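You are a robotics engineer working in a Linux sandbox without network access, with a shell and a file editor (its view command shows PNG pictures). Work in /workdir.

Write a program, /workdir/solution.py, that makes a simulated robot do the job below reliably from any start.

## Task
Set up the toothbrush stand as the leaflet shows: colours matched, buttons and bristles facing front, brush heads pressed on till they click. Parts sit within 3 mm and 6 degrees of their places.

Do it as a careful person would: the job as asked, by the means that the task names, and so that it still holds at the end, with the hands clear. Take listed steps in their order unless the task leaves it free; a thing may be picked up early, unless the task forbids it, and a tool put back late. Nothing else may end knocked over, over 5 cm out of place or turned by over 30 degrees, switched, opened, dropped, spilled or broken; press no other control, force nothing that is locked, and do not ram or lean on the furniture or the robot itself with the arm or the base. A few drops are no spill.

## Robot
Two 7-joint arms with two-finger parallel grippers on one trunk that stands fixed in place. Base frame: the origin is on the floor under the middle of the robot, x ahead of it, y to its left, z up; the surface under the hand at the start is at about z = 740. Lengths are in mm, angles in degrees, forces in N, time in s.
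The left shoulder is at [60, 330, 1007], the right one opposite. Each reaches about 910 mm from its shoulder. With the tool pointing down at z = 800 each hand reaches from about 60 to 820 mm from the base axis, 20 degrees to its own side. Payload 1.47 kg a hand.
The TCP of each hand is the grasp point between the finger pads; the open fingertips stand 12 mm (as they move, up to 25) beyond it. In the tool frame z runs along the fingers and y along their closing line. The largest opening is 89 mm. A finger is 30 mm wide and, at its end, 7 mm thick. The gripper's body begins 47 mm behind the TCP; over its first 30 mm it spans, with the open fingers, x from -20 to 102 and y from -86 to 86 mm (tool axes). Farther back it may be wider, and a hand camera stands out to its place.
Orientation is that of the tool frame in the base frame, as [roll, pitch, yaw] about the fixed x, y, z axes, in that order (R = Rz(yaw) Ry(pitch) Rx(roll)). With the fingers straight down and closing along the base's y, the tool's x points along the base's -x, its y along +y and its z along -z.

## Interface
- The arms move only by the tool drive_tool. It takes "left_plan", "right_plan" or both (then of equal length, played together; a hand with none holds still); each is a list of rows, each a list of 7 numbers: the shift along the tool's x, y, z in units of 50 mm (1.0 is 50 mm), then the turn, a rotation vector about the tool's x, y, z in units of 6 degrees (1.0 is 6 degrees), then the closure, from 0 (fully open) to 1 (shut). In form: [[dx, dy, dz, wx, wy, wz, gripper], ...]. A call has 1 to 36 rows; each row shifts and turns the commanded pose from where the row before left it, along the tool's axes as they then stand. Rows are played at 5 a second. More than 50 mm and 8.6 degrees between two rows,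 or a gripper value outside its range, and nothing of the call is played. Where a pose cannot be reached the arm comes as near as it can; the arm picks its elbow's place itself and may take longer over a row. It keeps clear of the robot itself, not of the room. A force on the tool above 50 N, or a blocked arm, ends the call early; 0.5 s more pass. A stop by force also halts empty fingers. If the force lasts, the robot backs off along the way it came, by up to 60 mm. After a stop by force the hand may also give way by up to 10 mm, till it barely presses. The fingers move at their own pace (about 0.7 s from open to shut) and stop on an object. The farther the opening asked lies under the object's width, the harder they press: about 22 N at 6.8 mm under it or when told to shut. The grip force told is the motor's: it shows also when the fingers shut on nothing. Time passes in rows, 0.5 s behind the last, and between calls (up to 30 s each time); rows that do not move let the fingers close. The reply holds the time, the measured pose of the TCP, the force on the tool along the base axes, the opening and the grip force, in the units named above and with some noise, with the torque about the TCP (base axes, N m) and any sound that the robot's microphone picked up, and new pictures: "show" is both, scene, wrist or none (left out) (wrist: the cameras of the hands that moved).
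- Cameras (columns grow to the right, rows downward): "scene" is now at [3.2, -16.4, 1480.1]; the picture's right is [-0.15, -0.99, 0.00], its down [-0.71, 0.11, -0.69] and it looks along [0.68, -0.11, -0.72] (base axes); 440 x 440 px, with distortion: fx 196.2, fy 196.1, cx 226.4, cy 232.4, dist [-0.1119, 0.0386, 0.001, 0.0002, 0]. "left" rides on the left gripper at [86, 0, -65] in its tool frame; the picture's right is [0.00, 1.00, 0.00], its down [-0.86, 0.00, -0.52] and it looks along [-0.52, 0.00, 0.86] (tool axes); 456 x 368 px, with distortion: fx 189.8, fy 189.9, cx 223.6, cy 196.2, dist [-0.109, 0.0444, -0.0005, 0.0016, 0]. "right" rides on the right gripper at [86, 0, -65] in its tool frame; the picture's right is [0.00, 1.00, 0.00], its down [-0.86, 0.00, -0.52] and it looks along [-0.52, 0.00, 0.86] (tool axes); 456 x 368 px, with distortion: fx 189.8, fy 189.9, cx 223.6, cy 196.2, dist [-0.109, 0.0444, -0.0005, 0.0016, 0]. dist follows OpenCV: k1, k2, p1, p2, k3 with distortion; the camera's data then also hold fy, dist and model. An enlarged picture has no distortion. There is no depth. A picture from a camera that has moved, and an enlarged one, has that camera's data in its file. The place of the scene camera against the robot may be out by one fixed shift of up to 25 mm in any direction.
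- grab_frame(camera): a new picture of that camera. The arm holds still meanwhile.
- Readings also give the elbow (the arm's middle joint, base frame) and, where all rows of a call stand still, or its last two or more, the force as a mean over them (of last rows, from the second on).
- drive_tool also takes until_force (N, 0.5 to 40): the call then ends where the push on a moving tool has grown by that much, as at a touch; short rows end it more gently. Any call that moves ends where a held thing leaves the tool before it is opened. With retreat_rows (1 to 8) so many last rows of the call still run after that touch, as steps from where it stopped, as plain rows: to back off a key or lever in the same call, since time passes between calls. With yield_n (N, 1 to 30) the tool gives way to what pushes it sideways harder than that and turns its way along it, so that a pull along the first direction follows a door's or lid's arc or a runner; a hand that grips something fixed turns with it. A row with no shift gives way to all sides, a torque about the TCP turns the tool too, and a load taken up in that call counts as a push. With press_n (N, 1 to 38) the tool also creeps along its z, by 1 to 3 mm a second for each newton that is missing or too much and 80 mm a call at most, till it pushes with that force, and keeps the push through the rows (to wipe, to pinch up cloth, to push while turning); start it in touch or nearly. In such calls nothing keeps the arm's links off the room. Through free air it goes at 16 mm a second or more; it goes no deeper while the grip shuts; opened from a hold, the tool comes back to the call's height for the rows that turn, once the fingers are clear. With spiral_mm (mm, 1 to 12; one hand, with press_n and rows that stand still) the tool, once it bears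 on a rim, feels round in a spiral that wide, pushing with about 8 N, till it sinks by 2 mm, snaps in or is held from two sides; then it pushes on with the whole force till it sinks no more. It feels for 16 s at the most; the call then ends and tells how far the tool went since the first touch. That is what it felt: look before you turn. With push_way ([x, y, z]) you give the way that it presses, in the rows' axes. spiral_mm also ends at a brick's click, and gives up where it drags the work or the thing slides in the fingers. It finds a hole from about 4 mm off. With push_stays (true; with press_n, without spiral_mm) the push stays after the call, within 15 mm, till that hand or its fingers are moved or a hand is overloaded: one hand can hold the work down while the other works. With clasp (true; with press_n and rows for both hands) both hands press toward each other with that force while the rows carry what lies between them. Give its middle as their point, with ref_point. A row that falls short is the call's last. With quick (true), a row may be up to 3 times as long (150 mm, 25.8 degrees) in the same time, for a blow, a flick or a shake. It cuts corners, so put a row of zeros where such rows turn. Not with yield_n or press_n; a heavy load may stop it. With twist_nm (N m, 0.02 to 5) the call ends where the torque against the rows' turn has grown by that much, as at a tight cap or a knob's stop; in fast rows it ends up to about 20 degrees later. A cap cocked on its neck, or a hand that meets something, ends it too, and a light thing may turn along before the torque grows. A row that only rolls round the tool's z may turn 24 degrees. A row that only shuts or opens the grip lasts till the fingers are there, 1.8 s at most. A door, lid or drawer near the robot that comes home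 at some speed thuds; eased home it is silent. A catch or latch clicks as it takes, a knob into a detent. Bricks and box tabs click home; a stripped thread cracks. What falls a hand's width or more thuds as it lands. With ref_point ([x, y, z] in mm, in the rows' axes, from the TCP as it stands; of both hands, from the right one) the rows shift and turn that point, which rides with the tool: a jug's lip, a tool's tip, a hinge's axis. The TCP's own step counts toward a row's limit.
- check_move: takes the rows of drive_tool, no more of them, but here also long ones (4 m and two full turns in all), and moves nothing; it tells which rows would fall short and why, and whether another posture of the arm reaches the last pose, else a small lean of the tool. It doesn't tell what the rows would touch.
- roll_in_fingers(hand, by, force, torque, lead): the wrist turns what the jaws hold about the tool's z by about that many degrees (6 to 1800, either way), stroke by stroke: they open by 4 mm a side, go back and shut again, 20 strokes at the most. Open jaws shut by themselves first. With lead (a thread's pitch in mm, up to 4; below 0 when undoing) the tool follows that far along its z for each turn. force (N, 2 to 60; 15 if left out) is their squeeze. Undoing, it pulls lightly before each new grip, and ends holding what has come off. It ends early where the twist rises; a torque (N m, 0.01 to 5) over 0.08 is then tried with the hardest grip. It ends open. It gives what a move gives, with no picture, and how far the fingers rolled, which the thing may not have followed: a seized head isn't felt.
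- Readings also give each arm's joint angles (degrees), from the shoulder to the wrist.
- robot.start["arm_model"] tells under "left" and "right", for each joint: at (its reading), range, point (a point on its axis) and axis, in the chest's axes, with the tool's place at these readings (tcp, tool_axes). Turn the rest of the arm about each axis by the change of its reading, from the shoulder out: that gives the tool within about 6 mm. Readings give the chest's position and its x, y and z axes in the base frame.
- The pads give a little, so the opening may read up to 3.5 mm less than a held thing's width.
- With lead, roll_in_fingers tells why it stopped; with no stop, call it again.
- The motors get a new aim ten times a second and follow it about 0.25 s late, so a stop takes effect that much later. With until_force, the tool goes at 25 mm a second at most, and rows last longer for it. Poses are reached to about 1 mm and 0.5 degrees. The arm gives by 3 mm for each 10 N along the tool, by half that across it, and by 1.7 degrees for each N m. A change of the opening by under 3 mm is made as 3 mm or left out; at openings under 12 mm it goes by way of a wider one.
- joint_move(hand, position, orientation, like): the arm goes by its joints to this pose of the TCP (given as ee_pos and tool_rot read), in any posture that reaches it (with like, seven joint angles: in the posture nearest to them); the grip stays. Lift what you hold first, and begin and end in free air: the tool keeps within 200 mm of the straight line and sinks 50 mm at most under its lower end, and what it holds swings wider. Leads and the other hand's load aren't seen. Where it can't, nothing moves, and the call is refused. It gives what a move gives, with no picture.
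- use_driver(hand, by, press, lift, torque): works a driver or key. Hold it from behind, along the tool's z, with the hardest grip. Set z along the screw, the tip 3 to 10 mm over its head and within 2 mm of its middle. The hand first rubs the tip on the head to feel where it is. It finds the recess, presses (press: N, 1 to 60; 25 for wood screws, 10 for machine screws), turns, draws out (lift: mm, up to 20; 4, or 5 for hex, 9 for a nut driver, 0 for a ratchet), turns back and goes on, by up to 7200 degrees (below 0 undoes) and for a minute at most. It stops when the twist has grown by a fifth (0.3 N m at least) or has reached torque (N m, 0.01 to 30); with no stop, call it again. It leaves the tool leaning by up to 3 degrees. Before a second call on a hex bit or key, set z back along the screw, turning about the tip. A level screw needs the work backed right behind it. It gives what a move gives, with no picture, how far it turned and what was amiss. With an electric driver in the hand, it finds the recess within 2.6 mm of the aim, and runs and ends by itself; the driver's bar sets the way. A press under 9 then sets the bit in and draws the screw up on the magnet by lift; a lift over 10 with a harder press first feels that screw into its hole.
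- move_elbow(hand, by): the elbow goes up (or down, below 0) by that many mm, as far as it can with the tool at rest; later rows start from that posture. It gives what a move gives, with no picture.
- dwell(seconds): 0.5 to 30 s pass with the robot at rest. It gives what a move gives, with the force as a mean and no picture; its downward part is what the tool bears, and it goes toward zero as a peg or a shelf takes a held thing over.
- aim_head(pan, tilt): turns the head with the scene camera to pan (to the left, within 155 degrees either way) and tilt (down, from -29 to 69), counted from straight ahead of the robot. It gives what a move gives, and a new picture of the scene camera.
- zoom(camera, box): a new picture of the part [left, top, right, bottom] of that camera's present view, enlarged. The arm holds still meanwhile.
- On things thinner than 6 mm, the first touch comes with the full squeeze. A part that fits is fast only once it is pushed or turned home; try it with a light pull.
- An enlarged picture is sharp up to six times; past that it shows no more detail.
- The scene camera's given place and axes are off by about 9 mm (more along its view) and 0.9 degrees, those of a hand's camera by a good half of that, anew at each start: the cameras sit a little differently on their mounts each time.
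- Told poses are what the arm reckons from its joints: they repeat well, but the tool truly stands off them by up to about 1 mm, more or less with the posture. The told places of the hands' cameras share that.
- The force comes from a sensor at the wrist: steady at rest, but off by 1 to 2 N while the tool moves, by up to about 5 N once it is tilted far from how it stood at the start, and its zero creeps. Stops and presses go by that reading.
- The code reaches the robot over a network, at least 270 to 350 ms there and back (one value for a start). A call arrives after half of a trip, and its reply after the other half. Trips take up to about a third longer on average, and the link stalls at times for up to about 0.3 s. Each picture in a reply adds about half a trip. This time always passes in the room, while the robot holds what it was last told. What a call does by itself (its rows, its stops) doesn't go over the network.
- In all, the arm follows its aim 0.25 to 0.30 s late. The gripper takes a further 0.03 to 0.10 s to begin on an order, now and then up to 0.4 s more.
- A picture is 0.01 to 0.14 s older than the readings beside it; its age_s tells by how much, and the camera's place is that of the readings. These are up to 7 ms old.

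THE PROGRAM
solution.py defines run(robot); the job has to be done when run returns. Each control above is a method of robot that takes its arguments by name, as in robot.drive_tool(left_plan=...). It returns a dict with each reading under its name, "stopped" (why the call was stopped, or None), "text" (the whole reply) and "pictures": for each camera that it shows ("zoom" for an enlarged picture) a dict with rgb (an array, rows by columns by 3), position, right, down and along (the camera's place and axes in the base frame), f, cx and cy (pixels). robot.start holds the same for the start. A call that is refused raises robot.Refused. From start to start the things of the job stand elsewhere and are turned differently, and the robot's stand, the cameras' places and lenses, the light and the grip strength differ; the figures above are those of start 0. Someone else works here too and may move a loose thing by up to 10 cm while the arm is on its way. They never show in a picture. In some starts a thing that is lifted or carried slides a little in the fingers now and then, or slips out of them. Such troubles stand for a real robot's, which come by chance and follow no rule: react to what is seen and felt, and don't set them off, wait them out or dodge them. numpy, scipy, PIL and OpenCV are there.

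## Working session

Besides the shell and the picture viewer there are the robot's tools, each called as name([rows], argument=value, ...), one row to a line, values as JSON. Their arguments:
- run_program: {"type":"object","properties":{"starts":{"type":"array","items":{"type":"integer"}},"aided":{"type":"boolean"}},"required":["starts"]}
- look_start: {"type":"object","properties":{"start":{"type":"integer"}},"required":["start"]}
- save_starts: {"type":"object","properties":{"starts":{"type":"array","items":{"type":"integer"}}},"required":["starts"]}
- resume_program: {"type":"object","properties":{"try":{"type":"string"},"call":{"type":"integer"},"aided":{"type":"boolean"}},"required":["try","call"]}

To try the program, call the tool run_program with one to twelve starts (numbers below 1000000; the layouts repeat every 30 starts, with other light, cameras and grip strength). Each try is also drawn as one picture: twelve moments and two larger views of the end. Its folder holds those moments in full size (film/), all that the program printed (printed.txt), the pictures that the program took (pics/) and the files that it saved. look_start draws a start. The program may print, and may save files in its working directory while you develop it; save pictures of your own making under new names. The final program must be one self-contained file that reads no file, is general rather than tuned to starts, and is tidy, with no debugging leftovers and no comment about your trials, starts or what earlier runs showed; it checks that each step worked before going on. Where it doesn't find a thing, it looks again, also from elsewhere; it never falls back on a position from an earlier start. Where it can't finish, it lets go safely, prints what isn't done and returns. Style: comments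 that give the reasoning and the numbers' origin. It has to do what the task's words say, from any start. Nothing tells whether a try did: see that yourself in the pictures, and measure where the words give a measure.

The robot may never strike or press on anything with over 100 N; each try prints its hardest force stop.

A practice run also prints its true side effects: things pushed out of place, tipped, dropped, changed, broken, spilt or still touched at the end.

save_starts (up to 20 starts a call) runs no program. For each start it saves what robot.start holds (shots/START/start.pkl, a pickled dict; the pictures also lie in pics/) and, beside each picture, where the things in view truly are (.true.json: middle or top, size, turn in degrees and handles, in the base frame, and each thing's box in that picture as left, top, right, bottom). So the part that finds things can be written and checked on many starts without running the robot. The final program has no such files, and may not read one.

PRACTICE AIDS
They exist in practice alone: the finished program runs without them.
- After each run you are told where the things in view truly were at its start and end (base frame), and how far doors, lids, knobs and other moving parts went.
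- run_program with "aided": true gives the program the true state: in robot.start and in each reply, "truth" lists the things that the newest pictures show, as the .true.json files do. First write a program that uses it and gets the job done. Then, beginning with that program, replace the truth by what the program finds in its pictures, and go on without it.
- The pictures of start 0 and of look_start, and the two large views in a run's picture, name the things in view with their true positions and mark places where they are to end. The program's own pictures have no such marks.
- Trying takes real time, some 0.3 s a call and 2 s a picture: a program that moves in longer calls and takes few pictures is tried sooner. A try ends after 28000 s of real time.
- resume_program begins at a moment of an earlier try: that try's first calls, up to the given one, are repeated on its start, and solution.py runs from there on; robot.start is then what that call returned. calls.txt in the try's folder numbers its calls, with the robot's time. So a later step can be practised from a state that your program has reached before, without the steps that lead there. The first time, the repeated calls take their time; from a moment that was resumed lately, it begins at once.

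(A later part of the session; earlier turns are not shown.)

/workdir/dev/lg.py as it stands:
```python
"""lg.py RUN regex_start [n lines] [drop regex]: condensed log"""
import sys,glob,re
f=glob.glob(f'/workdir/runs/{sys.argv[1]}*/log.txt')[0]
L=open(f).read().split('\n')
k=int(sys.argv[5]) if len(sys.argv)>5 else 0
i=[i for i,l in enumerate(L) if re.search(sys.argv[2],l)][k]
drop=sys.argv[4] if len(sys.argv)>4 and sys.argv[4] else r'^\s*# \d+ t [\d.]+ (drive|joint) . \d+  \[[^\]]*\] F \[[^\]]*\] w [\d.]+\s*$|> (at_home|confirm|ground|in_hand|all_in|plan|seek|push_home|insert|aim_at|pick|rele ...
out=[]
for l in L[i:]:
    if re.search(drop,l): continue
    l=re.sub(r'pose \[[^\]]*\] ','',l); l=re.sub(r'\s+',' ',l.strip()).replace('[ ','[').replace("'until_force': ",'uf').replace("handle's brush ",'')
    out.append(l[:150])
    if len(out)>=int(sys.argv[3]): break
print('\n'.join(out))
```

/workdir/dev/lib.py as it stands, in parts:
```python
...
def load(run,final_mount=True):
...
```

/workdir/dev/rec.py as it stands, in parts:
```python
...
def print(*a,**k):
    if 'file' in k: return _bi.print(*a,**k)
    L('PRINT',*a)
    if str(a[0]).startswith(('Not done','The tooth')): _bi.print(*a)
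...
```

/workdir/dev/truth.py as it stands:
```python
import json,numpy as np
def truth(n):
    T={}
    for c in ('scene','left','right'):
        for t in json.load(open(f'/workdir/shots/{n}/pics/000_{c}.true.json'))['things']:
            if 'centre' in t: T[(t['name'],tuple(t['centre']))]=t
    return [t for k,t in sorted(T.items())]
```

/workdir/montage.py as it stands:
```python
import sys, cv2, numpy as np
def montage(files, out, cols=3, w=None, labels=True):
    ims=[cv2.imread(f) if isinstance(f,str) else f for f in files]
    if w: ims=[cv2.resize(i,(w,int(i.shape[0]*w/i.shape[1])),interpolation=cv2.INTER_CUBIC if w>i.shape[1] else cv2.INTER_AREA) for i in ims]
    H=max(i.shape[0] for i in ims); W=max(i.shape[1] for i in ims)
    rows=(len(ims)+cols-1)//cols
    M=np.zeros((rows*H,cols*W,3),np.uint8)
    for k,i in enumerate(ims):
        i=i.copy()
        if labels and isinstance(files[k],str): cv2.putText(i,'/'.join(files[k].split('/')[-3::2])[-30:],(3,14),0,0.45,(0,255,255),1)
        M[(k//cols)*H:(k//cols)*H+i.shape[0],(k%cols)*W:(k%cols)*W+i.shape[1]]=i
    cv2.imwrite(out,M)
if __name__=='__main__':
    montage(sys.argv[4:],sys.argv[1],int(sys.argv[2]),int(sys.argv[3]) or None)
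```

View /workdir/tmp/t.png

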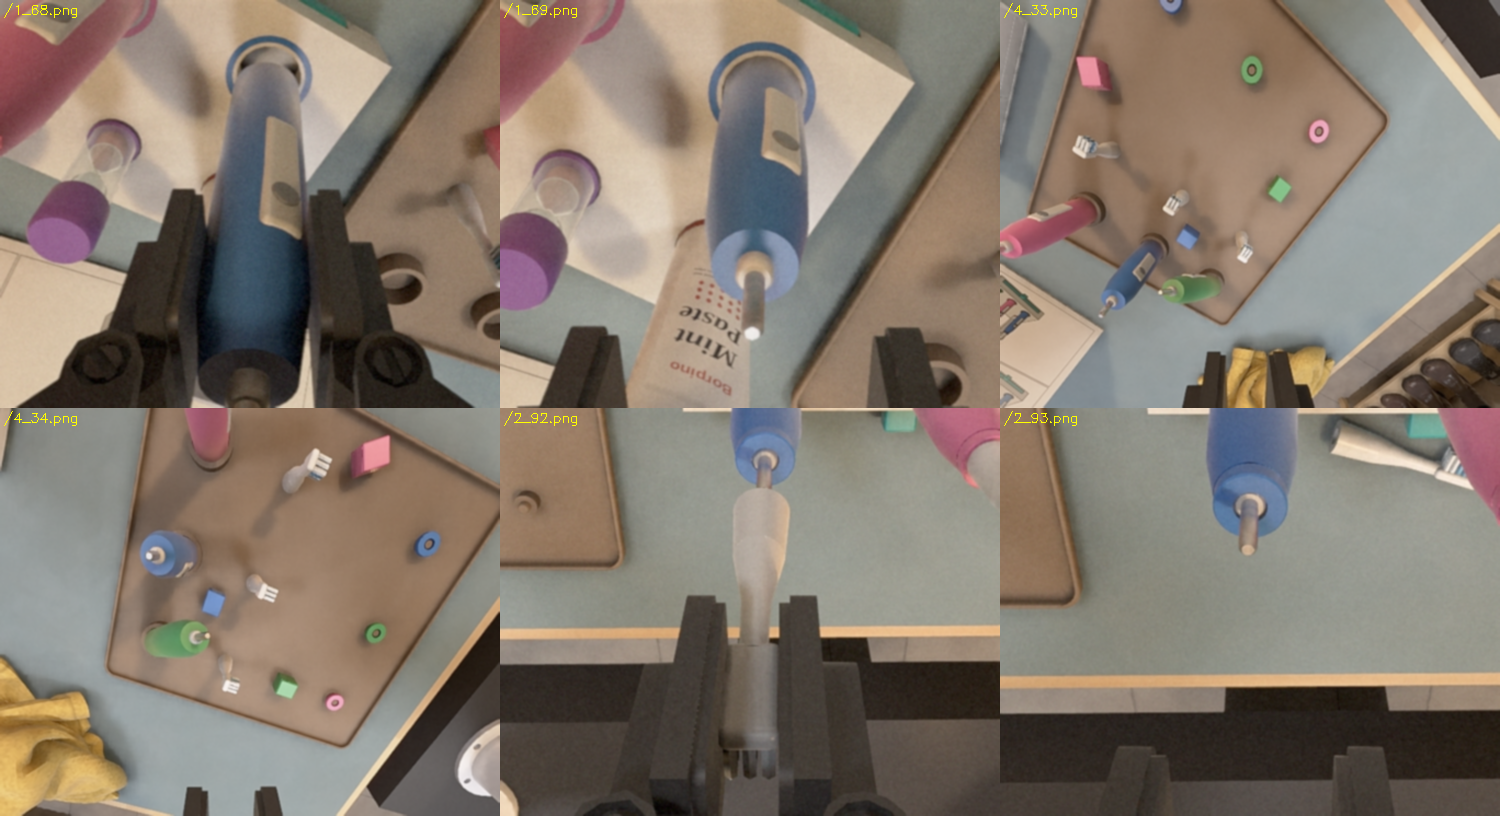

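```bash
cd /workdir/dev; python3 - <<'E'
from lib import *
for run in ('018_start2','018_start0'):
  d=pickle.load(open(f'/workdir/runs/{run}/rec.pkl','rb'))
  last={}
  for n,v in enumerate(d['views']):
    hs=sorted([tuple(t['centre']) for t in v['truth'] if 'hood' in t['name'] and 'centre' in t and t['centre'][2]<800])
    if len(hs)==3 and hs!=last.get('h'): print(run,n,v['call'],hs); last['h']=hs
E
python3 lg.py 018_start2 'install blue handle' 44 'xxx' | grep -v "^fit\|^> \|ground\|all_in" | cut -c1-130; grep -h "< plan" ../runs/018_start[02]/log.txt | sed 's/  */ /g' | cut -c1-70 | awk '{printf "%s | ", substr($0,9,52); if (NR%3==0) print ""}' | head -16
```

```text
018_start2 0 6 [(439.0, 340.0, 756.0), (465.0, 167.0, 756.0), (471.0, 224.0, 756.0)]
018_start2 62 276 [(439.0, 341.0, 756.0), (465.0, 168.0, 756.0), (471.0, 225.0, 756.0)]
018_start2 73 371 [(439.0, 342.0, 756.0), (464.0, 169.0, 756.0), (470.0, 226.0, 756.0)]
018_start2 77 391 [(439.0, 343.0, 756.0), (464.0, 169.0, 756.0), (470.0, 226.0, 756.0)]
018_start2 82 415 [(439.0, 344.0, 756.0), (463.0, 171.0, 756.0), (470.0, 227.0, 756.0)]
018_start2 87 443 [(438.0, 345.0, 756.0), (463.0, 172.0, 756.0), (469.0, 229.0, 756.0)]
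018_start2 92 469 [(436.0, 346.0, 756.0), (462.0, 173.0, 756.0), (468.0, 230.0, 756.0)]
018_start0 0 6 [(509.0, 267.0, 756.0), (535.0, 339.0, 756.0), (565.0, 157.0, 756.0)]
018_start0 75 327 [(509.0, 269.0, 756.0), (535.0, 341.0, 756.0), (564.0, 159.0, 756.0)]
018_start0 97 507 [(508.0, 272.0, 756.0), (534.0, 344.0, 756.0), (564.0, 162.0, 756.0)]
018_start0 103 555 [(507.0, 275.0, 756.0), (533.0, 347.0, 756.0), (563.0, 165.0, 756.0)]
018_start0 109 585 [(506.0, 278.0, 756.0), (531.0, 351.0, 756.0), (563.0, 169.0, 756.0)]
018_start0 122 700 [(441.0, -31.0, 776.0), (506.0, 278.0, 756.0), (563.0, 169.0, 756.0)]
018_start0 123 705 [(441.0, -31.0, 752.0), (506.0, 278.0, 756.0), (563.0, 169.0, 756.0)]
< at_home False off seat [100.1 221.8 -18.44 -0. -0.01 -22.11] | off home [100.1 221.8 -18.44 -0. -0.01 -22.11]
< plan (left,[0. -0. 115.85 177.27 31.26 -0. ],[476.76 37.24 763. -0. -0. 0.14])
# 199 t 360.9 drive l 27 [576.2 261.4 1004.5] F [0.3 0.1 0.3] w 39.6
view 45 call 200
# 202 t 363.4 drive l 4 [575.5 259.6 939.7] F [0.3 -0.1 0.3] w 39.6
view 46 call 203
< confirm True yaw -22.7 mine-true [0.44 1.64 0.96] dyaw 3.3 tilt 0
< approach True
# 204 t 365.0 drive l 1 [575.5 260.8 934.8] F [0. 0. 0.5] w 39.6
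# 205 t 369.6 drive l 19 {uf4} [575.3 260.8 858.7] F [0.5 0. 0.3] w 39.6
# 206 t 371.0 drive l 2 [575.5 261. 859. ] F [0.5 0.1 0.7] w 26.0
< pick None held [0.77 -0.34 115. -177.06 -31.33 -0.03]
# 208 t 376.0 drive l 17 [476.4 37.6 907.5] F [0.4 0. -0.8] w 26.0
view 47 call 209
< in_hand None held [0.77 -0.34 115. -177.06 -31.33 -0.03] mine-true [-0.02 -1.03 -0.5 ] dyaw 3.2 tilt 1
< aim_at_seat [475.13 37.26 878.01 177.03 31.5 0.04]
# 210 t 377.8 drive l 1 [474.8 38. 903.2] F [0.3 -0.1 -0.9] w 26.0
# 211 t 379.0 drive l 1 [474.8 38.4 900.8] F [0.2 -0.1 -0.9] w 26.0
# 212 t 380.0 drive l 1 [475.1 38.3 898.1] F [0.2 -0.1 -0.9] w 26.0
# 213 t 385.6 drive l 23 {uf4.0} [474.9 38.3 878.1] F [0.2 0.2 0.8] w 26.0 stopped in row 23
(right,[ -17.5 -0. 27.5 -180. 0. 0. ],[545.89 -33.31 | (right,[ -17.5 0. 27.5 -180. 0. 0. ],[545.89 -33.31  | (right,[ 0. -4.12 110.37 -118.71 -118.71 -16.68],[63 | 
(right,[ 0. -0. 91.92 166.3 68.88 -0. ],[639.51 -6.7 | (right,[-15.97 -0. 56.43 58.61 0. 170.19],[ 477.99 - | (right,[-12.28 -0. 82.01 -0.02 138.41 0.01],[440.59  | 
(right,[ -0. -0. 91.92 -46.59 173.87 0. ],[639.51 -6 | (right,[ -0. 0. 91.92 109.58 142.8 -0. ],[639.51 -6. | (right,[ -0. 0. 67.31 109.58 142.8 -0. ],[639.75 -86 | 
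(left,[ -2.07 0. 115.71 -0. 172. 0. ],[ 575.81 -104. | (left,[ -4.03 0.71 115.28 14.3 163.42 -2.01],[575.59 | (left,[ 0. 0. 115.85 177.27 31.26 -0. ],[575.36 39.0 | 
(left,[ -3.13 0. 24.78 179.56 -0. 12.56],[ 575.86 -1 | (right,[ 0. -0. 25.7 0. 180. -0. ],[ 576.54 -105.86  | (left,[ 0. -0. 25. -127.28 127.28 0. ],[575.5 -33.54 | 
(left,[ -0. -0. 25. -127.28 127.28 0. ],[575.4 38.86 | (left,[ -5.55 0. 72.38 178.25 -0. 25.05],[ 575.87 -1 | (left,[ -2. -0. 72.88 -180. 0. 0. ],[575.46 -33.45 8 | 
(left,[ -2. 0. 72.88 -180. 0. 0. ],[575.4 38.7 898.9 | (left,[ -2. 0. 72.88 -180. 0. 0. ],[575.4 38.7 898.9 | (left,[ -4.68 0. 32.34 178.25 -0. 25.05],[ 572.12 -1 | 
(left,[ -4.68 -0. 32.34 178.25 -0. 25.05],[ 572.12 - | (right,[ 0. 0. 32.99 -180. 0. 0. ],[ 572.26 -105.59  | (left,[ -2.37 0. 32.83 179.56 -0. 12.56],[571.5 -33. | 
(left,[ -2.37 0. 32.83 179.56 -0. 12.56],[571.5 -33. | (right,[ 0. 0. 32.99 -180. 0. 0. ],[571.55 -33.53 94 | (left,[ 0. -0. 32.99 180. -0. -0. ],[572.03 38.35 94 | 
(left,[ 0. 0. 32.99 -180. 0. 0. ],[572.13 38.59 949. | (left,[ 0. 0. 32.99 180. -0. -0. ],[572.24 38.56 949 | (left,[-22.87 0. 28.86 -0. 164. -0. ],[446.12 -34.53 | 
(right,[ 0. 0. 110.95 127.28 127.28 -0. ],[540.72 51 | (right,[ 0. 0. 91.92 -109.58 142.8 0. ],[540.87 -8.6 | (right,[ 0. -0. 67.31 -109.58 142.8 0. ],[541.06 -88 | 
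(left,[ -0. -0. 115.85 0. 180. 0. ],[ 477.1 -106.76  | (left,[ -4.03 0.71 115.28 14.3 163.42 -2.01],[476.93 | (left,[ 0. -0. 115.85 177.27 31.26 -0. ],[476.76 37. | 
(left,[ 0. 0. 115.85 -31.26 177.27 0. ],[476.76 37.2 | (right,[ 0. 0. 115.85 46.59 173.87 -0. ],[476.76 37. | (left,[ 0. 0. 25. -180. 0. 0.],[ 477.03 -106.84 893. | 
(left,[ 0. -0. 25.7 -127.28 127.28 0. ],[ 475.76 -10 | (left,[ -0. -0. 25. -180. 0. 0.],[476.71 -34.99 892. | (left,[ -0. 0. 25. -127.28 127.28 0. ],[476.65 37.18 | 
(left,[ -2. 0. 72.88 -180. 0. 0. ],[ 477.14 -106.51  | (left,[ -2. 0. 72.88 -180. 0. 0. ],[476.6 -34.87 896 | (left,[ -2. 0. 72.88 -180. 0. 0. ],[476.71 37.39 898 | 
(left,[ 0. -0. 32.99 0. 180. -0. ],[ 471.69 -105.81  | (left,[ 0. 0. 32.99 0. 180. -0. ],[ 471.69 -105.81 9 | (left,[ 0. -0. 32.99 -180. 0. 0. ],[469.8 -33.7 947. | 
```

```bash
cd /workdir; wc -l src/*.py dev/*.py
```

```text
    95 src/a_geom.py
   115 src/b_shapes.py
   186 src/c_arm.py
   260 src/d_vision.py
   250 src/e_parts.py
   175 src/f_scene.py
   171 src/g_find.py
   415 src/h_job.py
    14 src/i_run.py
    13 dev/_resume.py
    48 dev/base0.py
    32 dev/cal0.py
    58 dev/cal1.py
    63 dev/cal2.py
    14 dev/lg.py
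    51 dev/lib.py
    20 dev/meas.py
   108 dev/rec.py
     9 dev/s1.py
    18 dev/s2.py
    22 dev/s3.py
    34 dev/shape.py
     2 dev/show.py
    14 dev/sm.py
    19 dev/t1.py
    21 dev/t2.py
    14 dev/t3.py
     7 dev/t4.py
    17 dev/t5.py
    11 dev/t6.py
    15 dev/t7.py
    15 dev/t8.py
     9 dev/t9.py
    21 dev/tail_posture.py
    17 dev/tail_steps.py
    14 dev/tail_survey.py
     7 dev/truth.py
    31 dev/vis0.py
  2405 total
```

```bash
cd /workdir; cat src/a_geom.py src/b_shapes.py
```

```text
"""Sets up the toothbrush stand in the leaflet's order: drip pan; tube, timer and
beaker; handles; name rings; brush heads; hoods.

Each hand first calibrates its camera on the stand. Every part is then found by fitting
its outline to pictures, gripped, measured again in the fingers just over its place, set
in under a force limit and checked in a new picture. A part that is not where it was is
searched for, and one that has fallen over is stood up first.

Lengths are in mm, angles in degrees. Poses are 4x4 matrices. The stand's frame and each
part's frame have z up and x toward the back, so "facing front" is a yaw of zero.
"""
import functools
import heapq
import itertools

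import cv2
import numpy as np
from scipy.ndimage import gaussian_filter1d
from scipy.spatial import ConvexHull
from scipy.spatial.transform import Rotation

UP = np.array([0.0, 0.0, 1.0])


class Setback(Exception):
    """A step did not work; the part is looked for afresh and tried again."""


class Lost(Exception):
    """A part cannot be found."""


# ---------------------------------------------------------------- poses

def shift(x=0.0, y=0.0, z=0.0):
    pose = np.eye(4)
    pose[:3, 3] = x, y, z
    return pose


def turn(x=0.0, y=0.0, z=0.0):
    """The turn by a rotation vector in degrees."""
    pose = np.eye(4)
    pose[:3, :3] = Rotation.from_rotvec([x, y, z], degrees=True).as_matrix()
    return pose


def nudge(six):
    return shift(*six[:3]) @ turn(*six[3:])


def inverse(pose):
    return np.linalg.inv(pose)


def carry(pose, points):
    return np.asarray(points, float) @ pose[:3, :3].T + pose[:3, 3]


def rotation_of(pose):
    return Rotation.from_matrix(pose[:3, :3]).as_rotvec(degrees=True)


def placed_at(pose, point):
    out = pose.copy()
    out[:3, 3] = point
    return out


def yaw_of(pose):
    """The heading of the y axis, which stays level in upright parts and in grasps."""
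    return np.degrees(np.arctan2(-pose[0, 1], pose[1, 1]))


def lean_of(pose):
    return np.degrees(np.arccos(np.clip(pose[2, 2], -1, 1)))


def wrap(angle, period=360.0):
    return (angle + period / 2) % period - period / 2


def norm(vector):
    return np.linalg.norm(vector, axis=-1)


def ramp(value, low, high):
    return np.clip((value - low) / (high - low), 0, 1)


def facing(yaw, tilt=0.0):
    """A tool orientation with a level closing line. At yaw 0 the camera is on the robot's
    side; a positive tilt lowers the camera and points the fingers away from it."""
    return turn(z=yaw) @ turn(y=180 - tilt)


# ---------------------------------------------------------------- shapes

# Heights of the surfaces over the floor, and all sizes below, are measured in pictures.
TABLE, TRAY, PEDESTAL, STAND_TOP = 740.0, 744.0, 751.0, 781.0
HOLE_DEPTH = 18.0


class Piece:
    """A convex solid of one colour. Without a colour it has no outline worth seeking."""

    def __init__(self, colour, points):
        self.colour, self.points = colour, np.array(points, float)
        self.faces = np.unique(ConvexHull(self.points).equations.round(5), axis=0)
        self.middle = (self.points.min(0) + self.points.max(0)) / 2
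        self.radius = norm(self.points - self.middle).max()

    def entry(self, eye, rays):
        """Where each ray from the eye enters, in lengths of that ray; inf for a miss."""
        out = np.full(len(rays), np.inf)
        ahead = self.middle - eye
        near = (rays @ ahead) ** 2 > (ahead @ ahead - self.radius ** 2) * (rays ** 2).sum(1)
        if not near.any():
            return out
        rate = rays[near] @ self.faces[:, :3].T + 1e-12
        reach = -(self.faces[:, :3] @ eye + self.faces[:, 3]) / rate
        enter = np.where(rate < 0, reach, 0).max(1)
        leave = np.where(rate > 0, reach, np.inf).min(1)
        out[near] = np.where(enter < leave, enter, np.inf)
        return out

    def skin(self, pitch):
        """Points on the surface, about a pitch apart."""
        low, high = self.points.min(0), self.points.max(0)
        counts = np.ceil((high - low) / pitch).astype(int) + 1
        grid = np.stack(np.meshgrid(*map(np.linspace, low, high, counts)), -1).reshape(-1, 3)
        gaps = grid @ self.faces[:, :3].T + self.faces[:, 3]
        gap = gaps.max(1, keepdims=True)
        return (grid - gap * self.faces[gaps.argmax(1), :3])[np.abs(gap[:, 0]) < pitch / 2]


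def oval(z, depth, width, x=0.0, y=0.0):
    angles = np.linspace(0, 2 * np.pi, 40, endpoint=False)
    return np.c_[x + depth * np.cos(angles), y + width * np.sin(angles), np.full(40, z)]


def lathe(colour, *profile, x=0.0, y=0.0):
    """A round piece through (height, radius) pairs."""
    return Piece(colour, np.vstack([oval(z, r, r, x, y) for z, r in profile]))


def box(colour, xs, ys, zs):
    return Piece(colour, [(x, y, z) for x in xs for y in ys for z in zs])


HANDLE_HOLES = {"blue": 72.0, "pink": 0.0, "green": -72.0}       # y, on the line x = 0
TUBE_HOLE, TIMER_HOLE, BOSS = (64.0, 86.0), (64.0, 26.0), (64.0, -54.0)


def stand_top():
    """What is seen on the stand, as wafers laid on one another. The origin is the mouth of
    the pink hole."""
    pieces = [box("pale", (-30, 98), (-115, 115), (-0.1, 0))]
    for colour, y in HANDLE_HOLES.items():
        pieces += [lathe(colour, (0, 18.6), (0.02, 18.6), y=y),
                   lathe("pale", (0, 15.6), (0.04, 15.6), y=y)]
    for (x, y), r in ((TUBE_HOLE, 14.25), (TIMER_HOLE, 12.35)):
        pieces.append(lathe("any", (0, r), (0.02, r), x=x, y=y))
    return pieces + [lathe(None, (0, 23.5), (9, 23.5), x=BOSS[0], y=BOSS[1])]


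STAND_BODY = box(None, (-30, 98), (-115, 115), (TABLE - STAND_TOP, -0.2))
LEAFLET = box(None, (155, 300), (-240, 240), (TABLE - STAND_TOP, 260))


def pan_shape():
    return [box("teal", (0, 60), (-95, 95), (0, 12.5)), box("teal", (-22, 0), (-9, 9), (0, 14))]


def tube_shape():
    ovals = [oval(*section) for section in ((18, 14.2, 13.7), (32, 14, 15.2), (55, 12, 16.5), (80, 8.2, 18),
                                            (102, 3.6, 19.4), (125, 1, 20.5))]
    body = [Piece("pale", np.vstack(part)) for part in (ovals[:4], ovals[3:5], ovals[4:])]
    return body + [lathe("red", (0, 13.6), (18, 13.6))]


def timer_shape():
    return [lathe("purple", (66, 11.9), (84.5, 11.9), (86, 10.4)),
            lathe("purple", (0, 10.4), (1.5, 11.9), (21, 11.9)), lathe(None, (21, 11), (66, 11))]


def beaker_shape():
    return [lathe("orange", (0, 28.8), (73, 24.5), (75, 22.9))]


def handle_shape(colour):
    panel = [(x, side * y, z) for side in (-1, 1) for x, y, zs in ((-11.9, 5.4, (49, 100)), (-13.9, 4.5, (50, 99)))
             for z in zs]
    return [lathe(colour, (0, 12), (2, 13), (104.5, 13), (130, 9.55)), Piece("white", panel),
            lathe("white", (130, 3.9), (135, 3.9)), lathe("any", (135, 2.1), (152, 2.1), (154, 1.5))]


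def ring_shape(colour):
    return [lathe(colour, (0, 9.4), (4.5, 9.4), (5, 8.9))]


def head_shape():
    tufts = [box(colour, (-11, -1.9), (-4.45, 4.45), zs) for colour, zs in
             (("pale", (52, 58.3)), ("any", (58.3, 64.7)), ("pale", (64.7, 70.5)))]
    return [lathe("pale", (0, 7.4), (20, 6.3), (38, 2.9)), lathe("pale", (38, 2.9), (52, 2.9)),
            box("pale", (-1.9, 2.2), (-5.25, 5.25), (51.5, 71.8))] + tufts


def hood_shape(colour):
    return [box(colour, (-9.3, 9.3), (-8.05, 8.05), (0, 24.8))]
```

```bash
cd /workdir; cat src/c_arm.py
```

```text
# ---------------------------------------------------------------- arms

FULL_OPENING = 88.7
CAMERA_PLACE = (86.0, 0.0, -65.0)                    # in the tool frame, as specified


def finger_reach(opening):
    """How far the fingertips stand beyond the TCP: they swing on 55 mm links, from the
    specified 12 mm when open to 25 mm at an opening of 18 mm."""
    return np.sqrt(55.0 ** 2 - (opening / 2 - 9.0) ** 2) - 30.0


def finger_pieces(opening):
    """Both fingers: 30 mm wide, 7 mm thick at the tip and 14 mm from just behind it."""
    inner, tip = opening / 2, finger_reach(opening)
    section = [(inner, tip), (inner + 7, tip), (inner + 14, tip - 9), (inner + 14, -47), (inner, -47)]
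    return [Piece(None, [(x, side * y, z) for x in (-15, 15) for y, z in section]) for side in (-1, 1)]


# The rest of the hand, as the other hand's camera shows it: palm, camera, the box across
# from it, and wrist.
HAND = [Piece(None, [(i * x, j * y, z) for i in (-1, 1) for j in (-1, 1)
                     for x, y, z in ((20, 52, -47), (38, 55, -160))]),
        box(None, (70, 108), (-17, 17), (-105, -60)), box(None, (30, 85), (-8, 8), (-130, -85)),
        box(None, (-58, -30), (-16, 16), (-127, -75)), lathe(None, (-160, 42), (-220, 75), (-320, 85))]


@functools.lru_cache
def hand_pieces(opening):
    """The whole hand, with the links that swing out from the knuckles as it opens."""
    knuckle, elbow = finger_reach(opening) - 38, 54 + 0.37 * opening
    section = [(opening / 2 + 14, knuckle), (elbow, knuckle - 27), (elbow, -78), (opening / 2, -78)]
    links = [Piece(None, [(x, side * y, z) for x in (-15, 15) for y, z in section]) for side in (-1, 1)]
    return finger_pieces(opening) + links + HAND


class Arm:
    def __init__(self, robot, side):
        self.robot, self.side = robot, side
        self.sign = 1 if side == "left" else -1
        self.shoulder = np.array([60.0, 330.0 * self.sign, 1007.0])
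        self.park = shift(350, 450 * self.sign, 1080) @ facing(60 * self.sign)
        self.lens = robot.start["pictures"][side]
        self.mount = np.eye(4)        # the true camera in the frame of the told one
        self.bias = np.eye(4)         # corrects this arm's reckoning so that both arms agree
        self.centring = np.eye(4)     # from the told TCP to the fingers' middle, as the camera has it
        self.closure = 0.0
        self.load = self.held = None  # the part in the fingers and its pose in the tool frame
        self.heard = ""
        self.read(robot.start)
        self.aim = self.tool.copy()   # our estimate of the commanded pose

    def read(self, reply):
        self.tool = shift(*reply[self.side + "_ee_pos"])
        angles = reply[self.side + "_tool_rot"]
        self.tool[:3, :3] = Rotation.from_euler("xyz", angles, degrees=True).as_matrix()
        self.tool = self.bias @ self.tool @ self.centring
        self.opening = reply[self.side + "_gripper_width"]
        self.force = np.array(reply[self.side + "_force"])
        self.joints = np.array(reply[self.side + "_joint angles"])

    def stretch(self, pose):
        """Shoulder-to-wrist distance that a tool pose needs at least. By the arm model the
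        wrist lies 247 mm behind the TCP and 76 mm off its axis; 649 mm is a straight arm."""
        x, y, z = carry(inverse(pose), self.shoulder)
        return np.hypot(np.hypot(x, y) - 76, z + 247)

    def roll(self, pose):
        """The camera's angle about the tool's axis, counted from the shoulder's side. The
        last joint cannot take the camera under the forearm, which is at 0 and 360; a
        lowered elbow gives some room below 0."""
        x, y, _ = carry(inverse(pose), self.shoulder)
        return (self.sign * np.degrees(np.arctan2(y, x)) + 25) % 360 - 25

    def strain(self, pose):
        """Zero for a pose well within reach, rising toward the limits, and inf beyond."""
        stretch, roll = self.stretch(pose), self.roll(pose)
        if not 215 < stretch < 632 or not -5 < roll < 325:
            return np.inf
        return 2 * ramp(stretch, 590, 632) + 2 * ramp(abs(roll - 160), 130, 165)

    def path(self, start, goal, step):
        """Poses along a straight line, turning the way round that the last joint allows."""
        spin = wrap(yaw_of(goal) - yaw_of(start))
        rest = rotation_of(inverse(turn(z=spin) @ start) @ goal)

        def at(share, spin):
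            point = start[:3, 3] + share * (goal[:3, 3] - start[:3, 3])
            return placed_at(turn(z=share * spin) @ start @ turn(*share * rest), point)

        if abs(spin) > 25:
            rolls = np.unwrap([self.roll(at(s, spin)) for s in np.linspace(0, 1, 13)], period=360)
            spin += 360 * self.sign * round((self.roll(goal) - rolls[-1]) / 360)
        length = norm(goal[:3, 3] - start[:3, 3])
        count = int(np.ceil(max(length / step, (abs(spin) + norm(rest)) / 8, 1)))
        return [at(k / count, spin) for k in range(1, count + 1)]

    def rows(self, poses, start):
        rows = []
        for pose in poses:
            change = self.centring @ inverse(start) @ pose @ inverse(self.centring)
            rows.append([*change[:3, 3] / 50, *rotation_of(change) / 6, self.closure])
            start = pose
        return [[float(value) for value in row] for row in rows]

    def drive(self, rows, **options):
        reply = self.robot.drive_tool(**{self.side + "_plan": rows}, **options)
        self.read(reply)
        self.heard += "".join(line for line in reply["text"].split("\n") if "heard" in line)
        return reply["stopped"]

    def poses(self, goals, step):
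        poses = [self.aim]
        for goal in goals:
            poses += self.path(poses[-1], goal, step)
        return poses

    def can_follow(self, *goals):
        poses = self.poses(goals, 40.0)
        poses = poses[::-(len(poses) // 35 + 1)][::-1]
        reply = self.robot.check_move(**{self.side + "_plan": self.rows(poses, self.aim)})
        return "fall short" not in reply["text"]

    def move(self, *goals, step=40.0, trust=0.4, **options):
        """Goes through the goals at so many mm a row and returns why it was stopped, if it
        was. The arm settles up to 1 mm off its command, differently each time, so only the
        share `trust` of a miss is taken into our estimate of the command."""
        poses = self.poses(goals, step)
        for first in range(0, len(poses) - 1, 36):
            stopped = self.drive(self.rows(poses[first + 1:first + 37], poses[first]), **options)
            if stopped:
                self.aim = self.tool.copy()
                return stopped
        miss = inverse(poses[-1]) @ self.tool
        if norm(miss[:3, 3]) > 8 or norm(rotation_of(miss)) > 5:
            self.aim = self.tool.copy()
            return "the arm fell short"
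        self.aim = poses[-1] @ shift(*trust * miss[:3, 3]) @ turn(*min(trust, 0.3) * rotation_of(miss))
        return None

    def straighten(self):
        """At the parking place, takes the posture with the elbow up and the last joint on
        the side of its limit that roll() assumes. The arm's own choice drifts from it."""
        angles = Rotation.from_matrix(self.park[:3, :3]).as_euler("xyz", degrees=True)
        self.read(self.robot.joint_move(hand=self.side, position=self.park[:3, 3].tolist(),
                                        orientation=angles.tolist(), like=[5, -38, -22, 130, -12, 85, -130]))
        self.aim = self.tool.copy()

    def grip(self, opening):
        self.closure = float(np.clip(1 - opening / FULL_OPENING, 0, 1))
        self.drive([[0.0] * 6 + [self.closure]] * 2)

    def centre(self):
        """Calibration leaves the camera up to 1.5 mm off, more than a hood has room for, so the
        tool frame is moved to where the camera sees the middle between the pads."""
        self.grip(16)
        half, tip = self.opening / 2, finger_reach(self.opening)
        view = self.look(carry(self.tool, [(15, 0, tip), (-15, 0, tip - 15)]), half + 3)
        view.fingers = []
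        pads = [box("dark", (-14, 14), (side * half, side * 60), (-30, tip - 1)) for side in (-1, 1)]
        pose, found = fit(pads, self.tool, [view], (2, 2, 2, 0.01, 0.01, 0.01), 3, about=self.tool)
        step = shift(y=(inverse(self.tool) @ pose)[1, 3])
        self.centring, self.tool, self.aim = self.centring @ step, self.tool @ step, self.aim @ step

    def look(self, points=None, margin=0.0):
        """An enlarged picture of the points with a margin in mm, or of the whole field."""
        lens = self.lens
        size = np.array(lens["rgb"].shape[1::-1], float)
        low, high = np.zeros(2), size
        if points is not None:
            camera = self.tool @ shift(*CAMERA_PLACE) @ turn(y=-31.2) @ turn(z=90) @ self.mount
            seen = carry(inverse(camera), points)
            depth = np.maximum(seen[:, 2:], 30)
            flat = np.vstack([(seen[:, :2] - margin) / depth, (seen[:, :2] + margin) / depth])
            flat = np.clip(flat, -1.4, 1.4)
            square = (flat ** 2).sum(1, keepdims=True)
            bent = flat * (1 + lens["dist"][0] * square + lens["dist"][1] * square ** 2)
            pixels = bent * lens["f"] + [lens["cx"], lens["cy"]]
            # Past six times, an enlargement shows no more detail.
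            half = np.clip(np.ptp(pixels, axis=0) / 2, size / 12, size / 2)
            middle = np.clip((pixels.min(0) + pixels.max(0)) / 2, half, size - half)
            low, high = np.maximum(middle - half, 0), np.minimum(middle + half, size)
        reply = self.robot.zoom(camera=self.side, box=[float(v) for v in (*low, *high)])
        return View(reply["pictures"]["zoom"], self)
```

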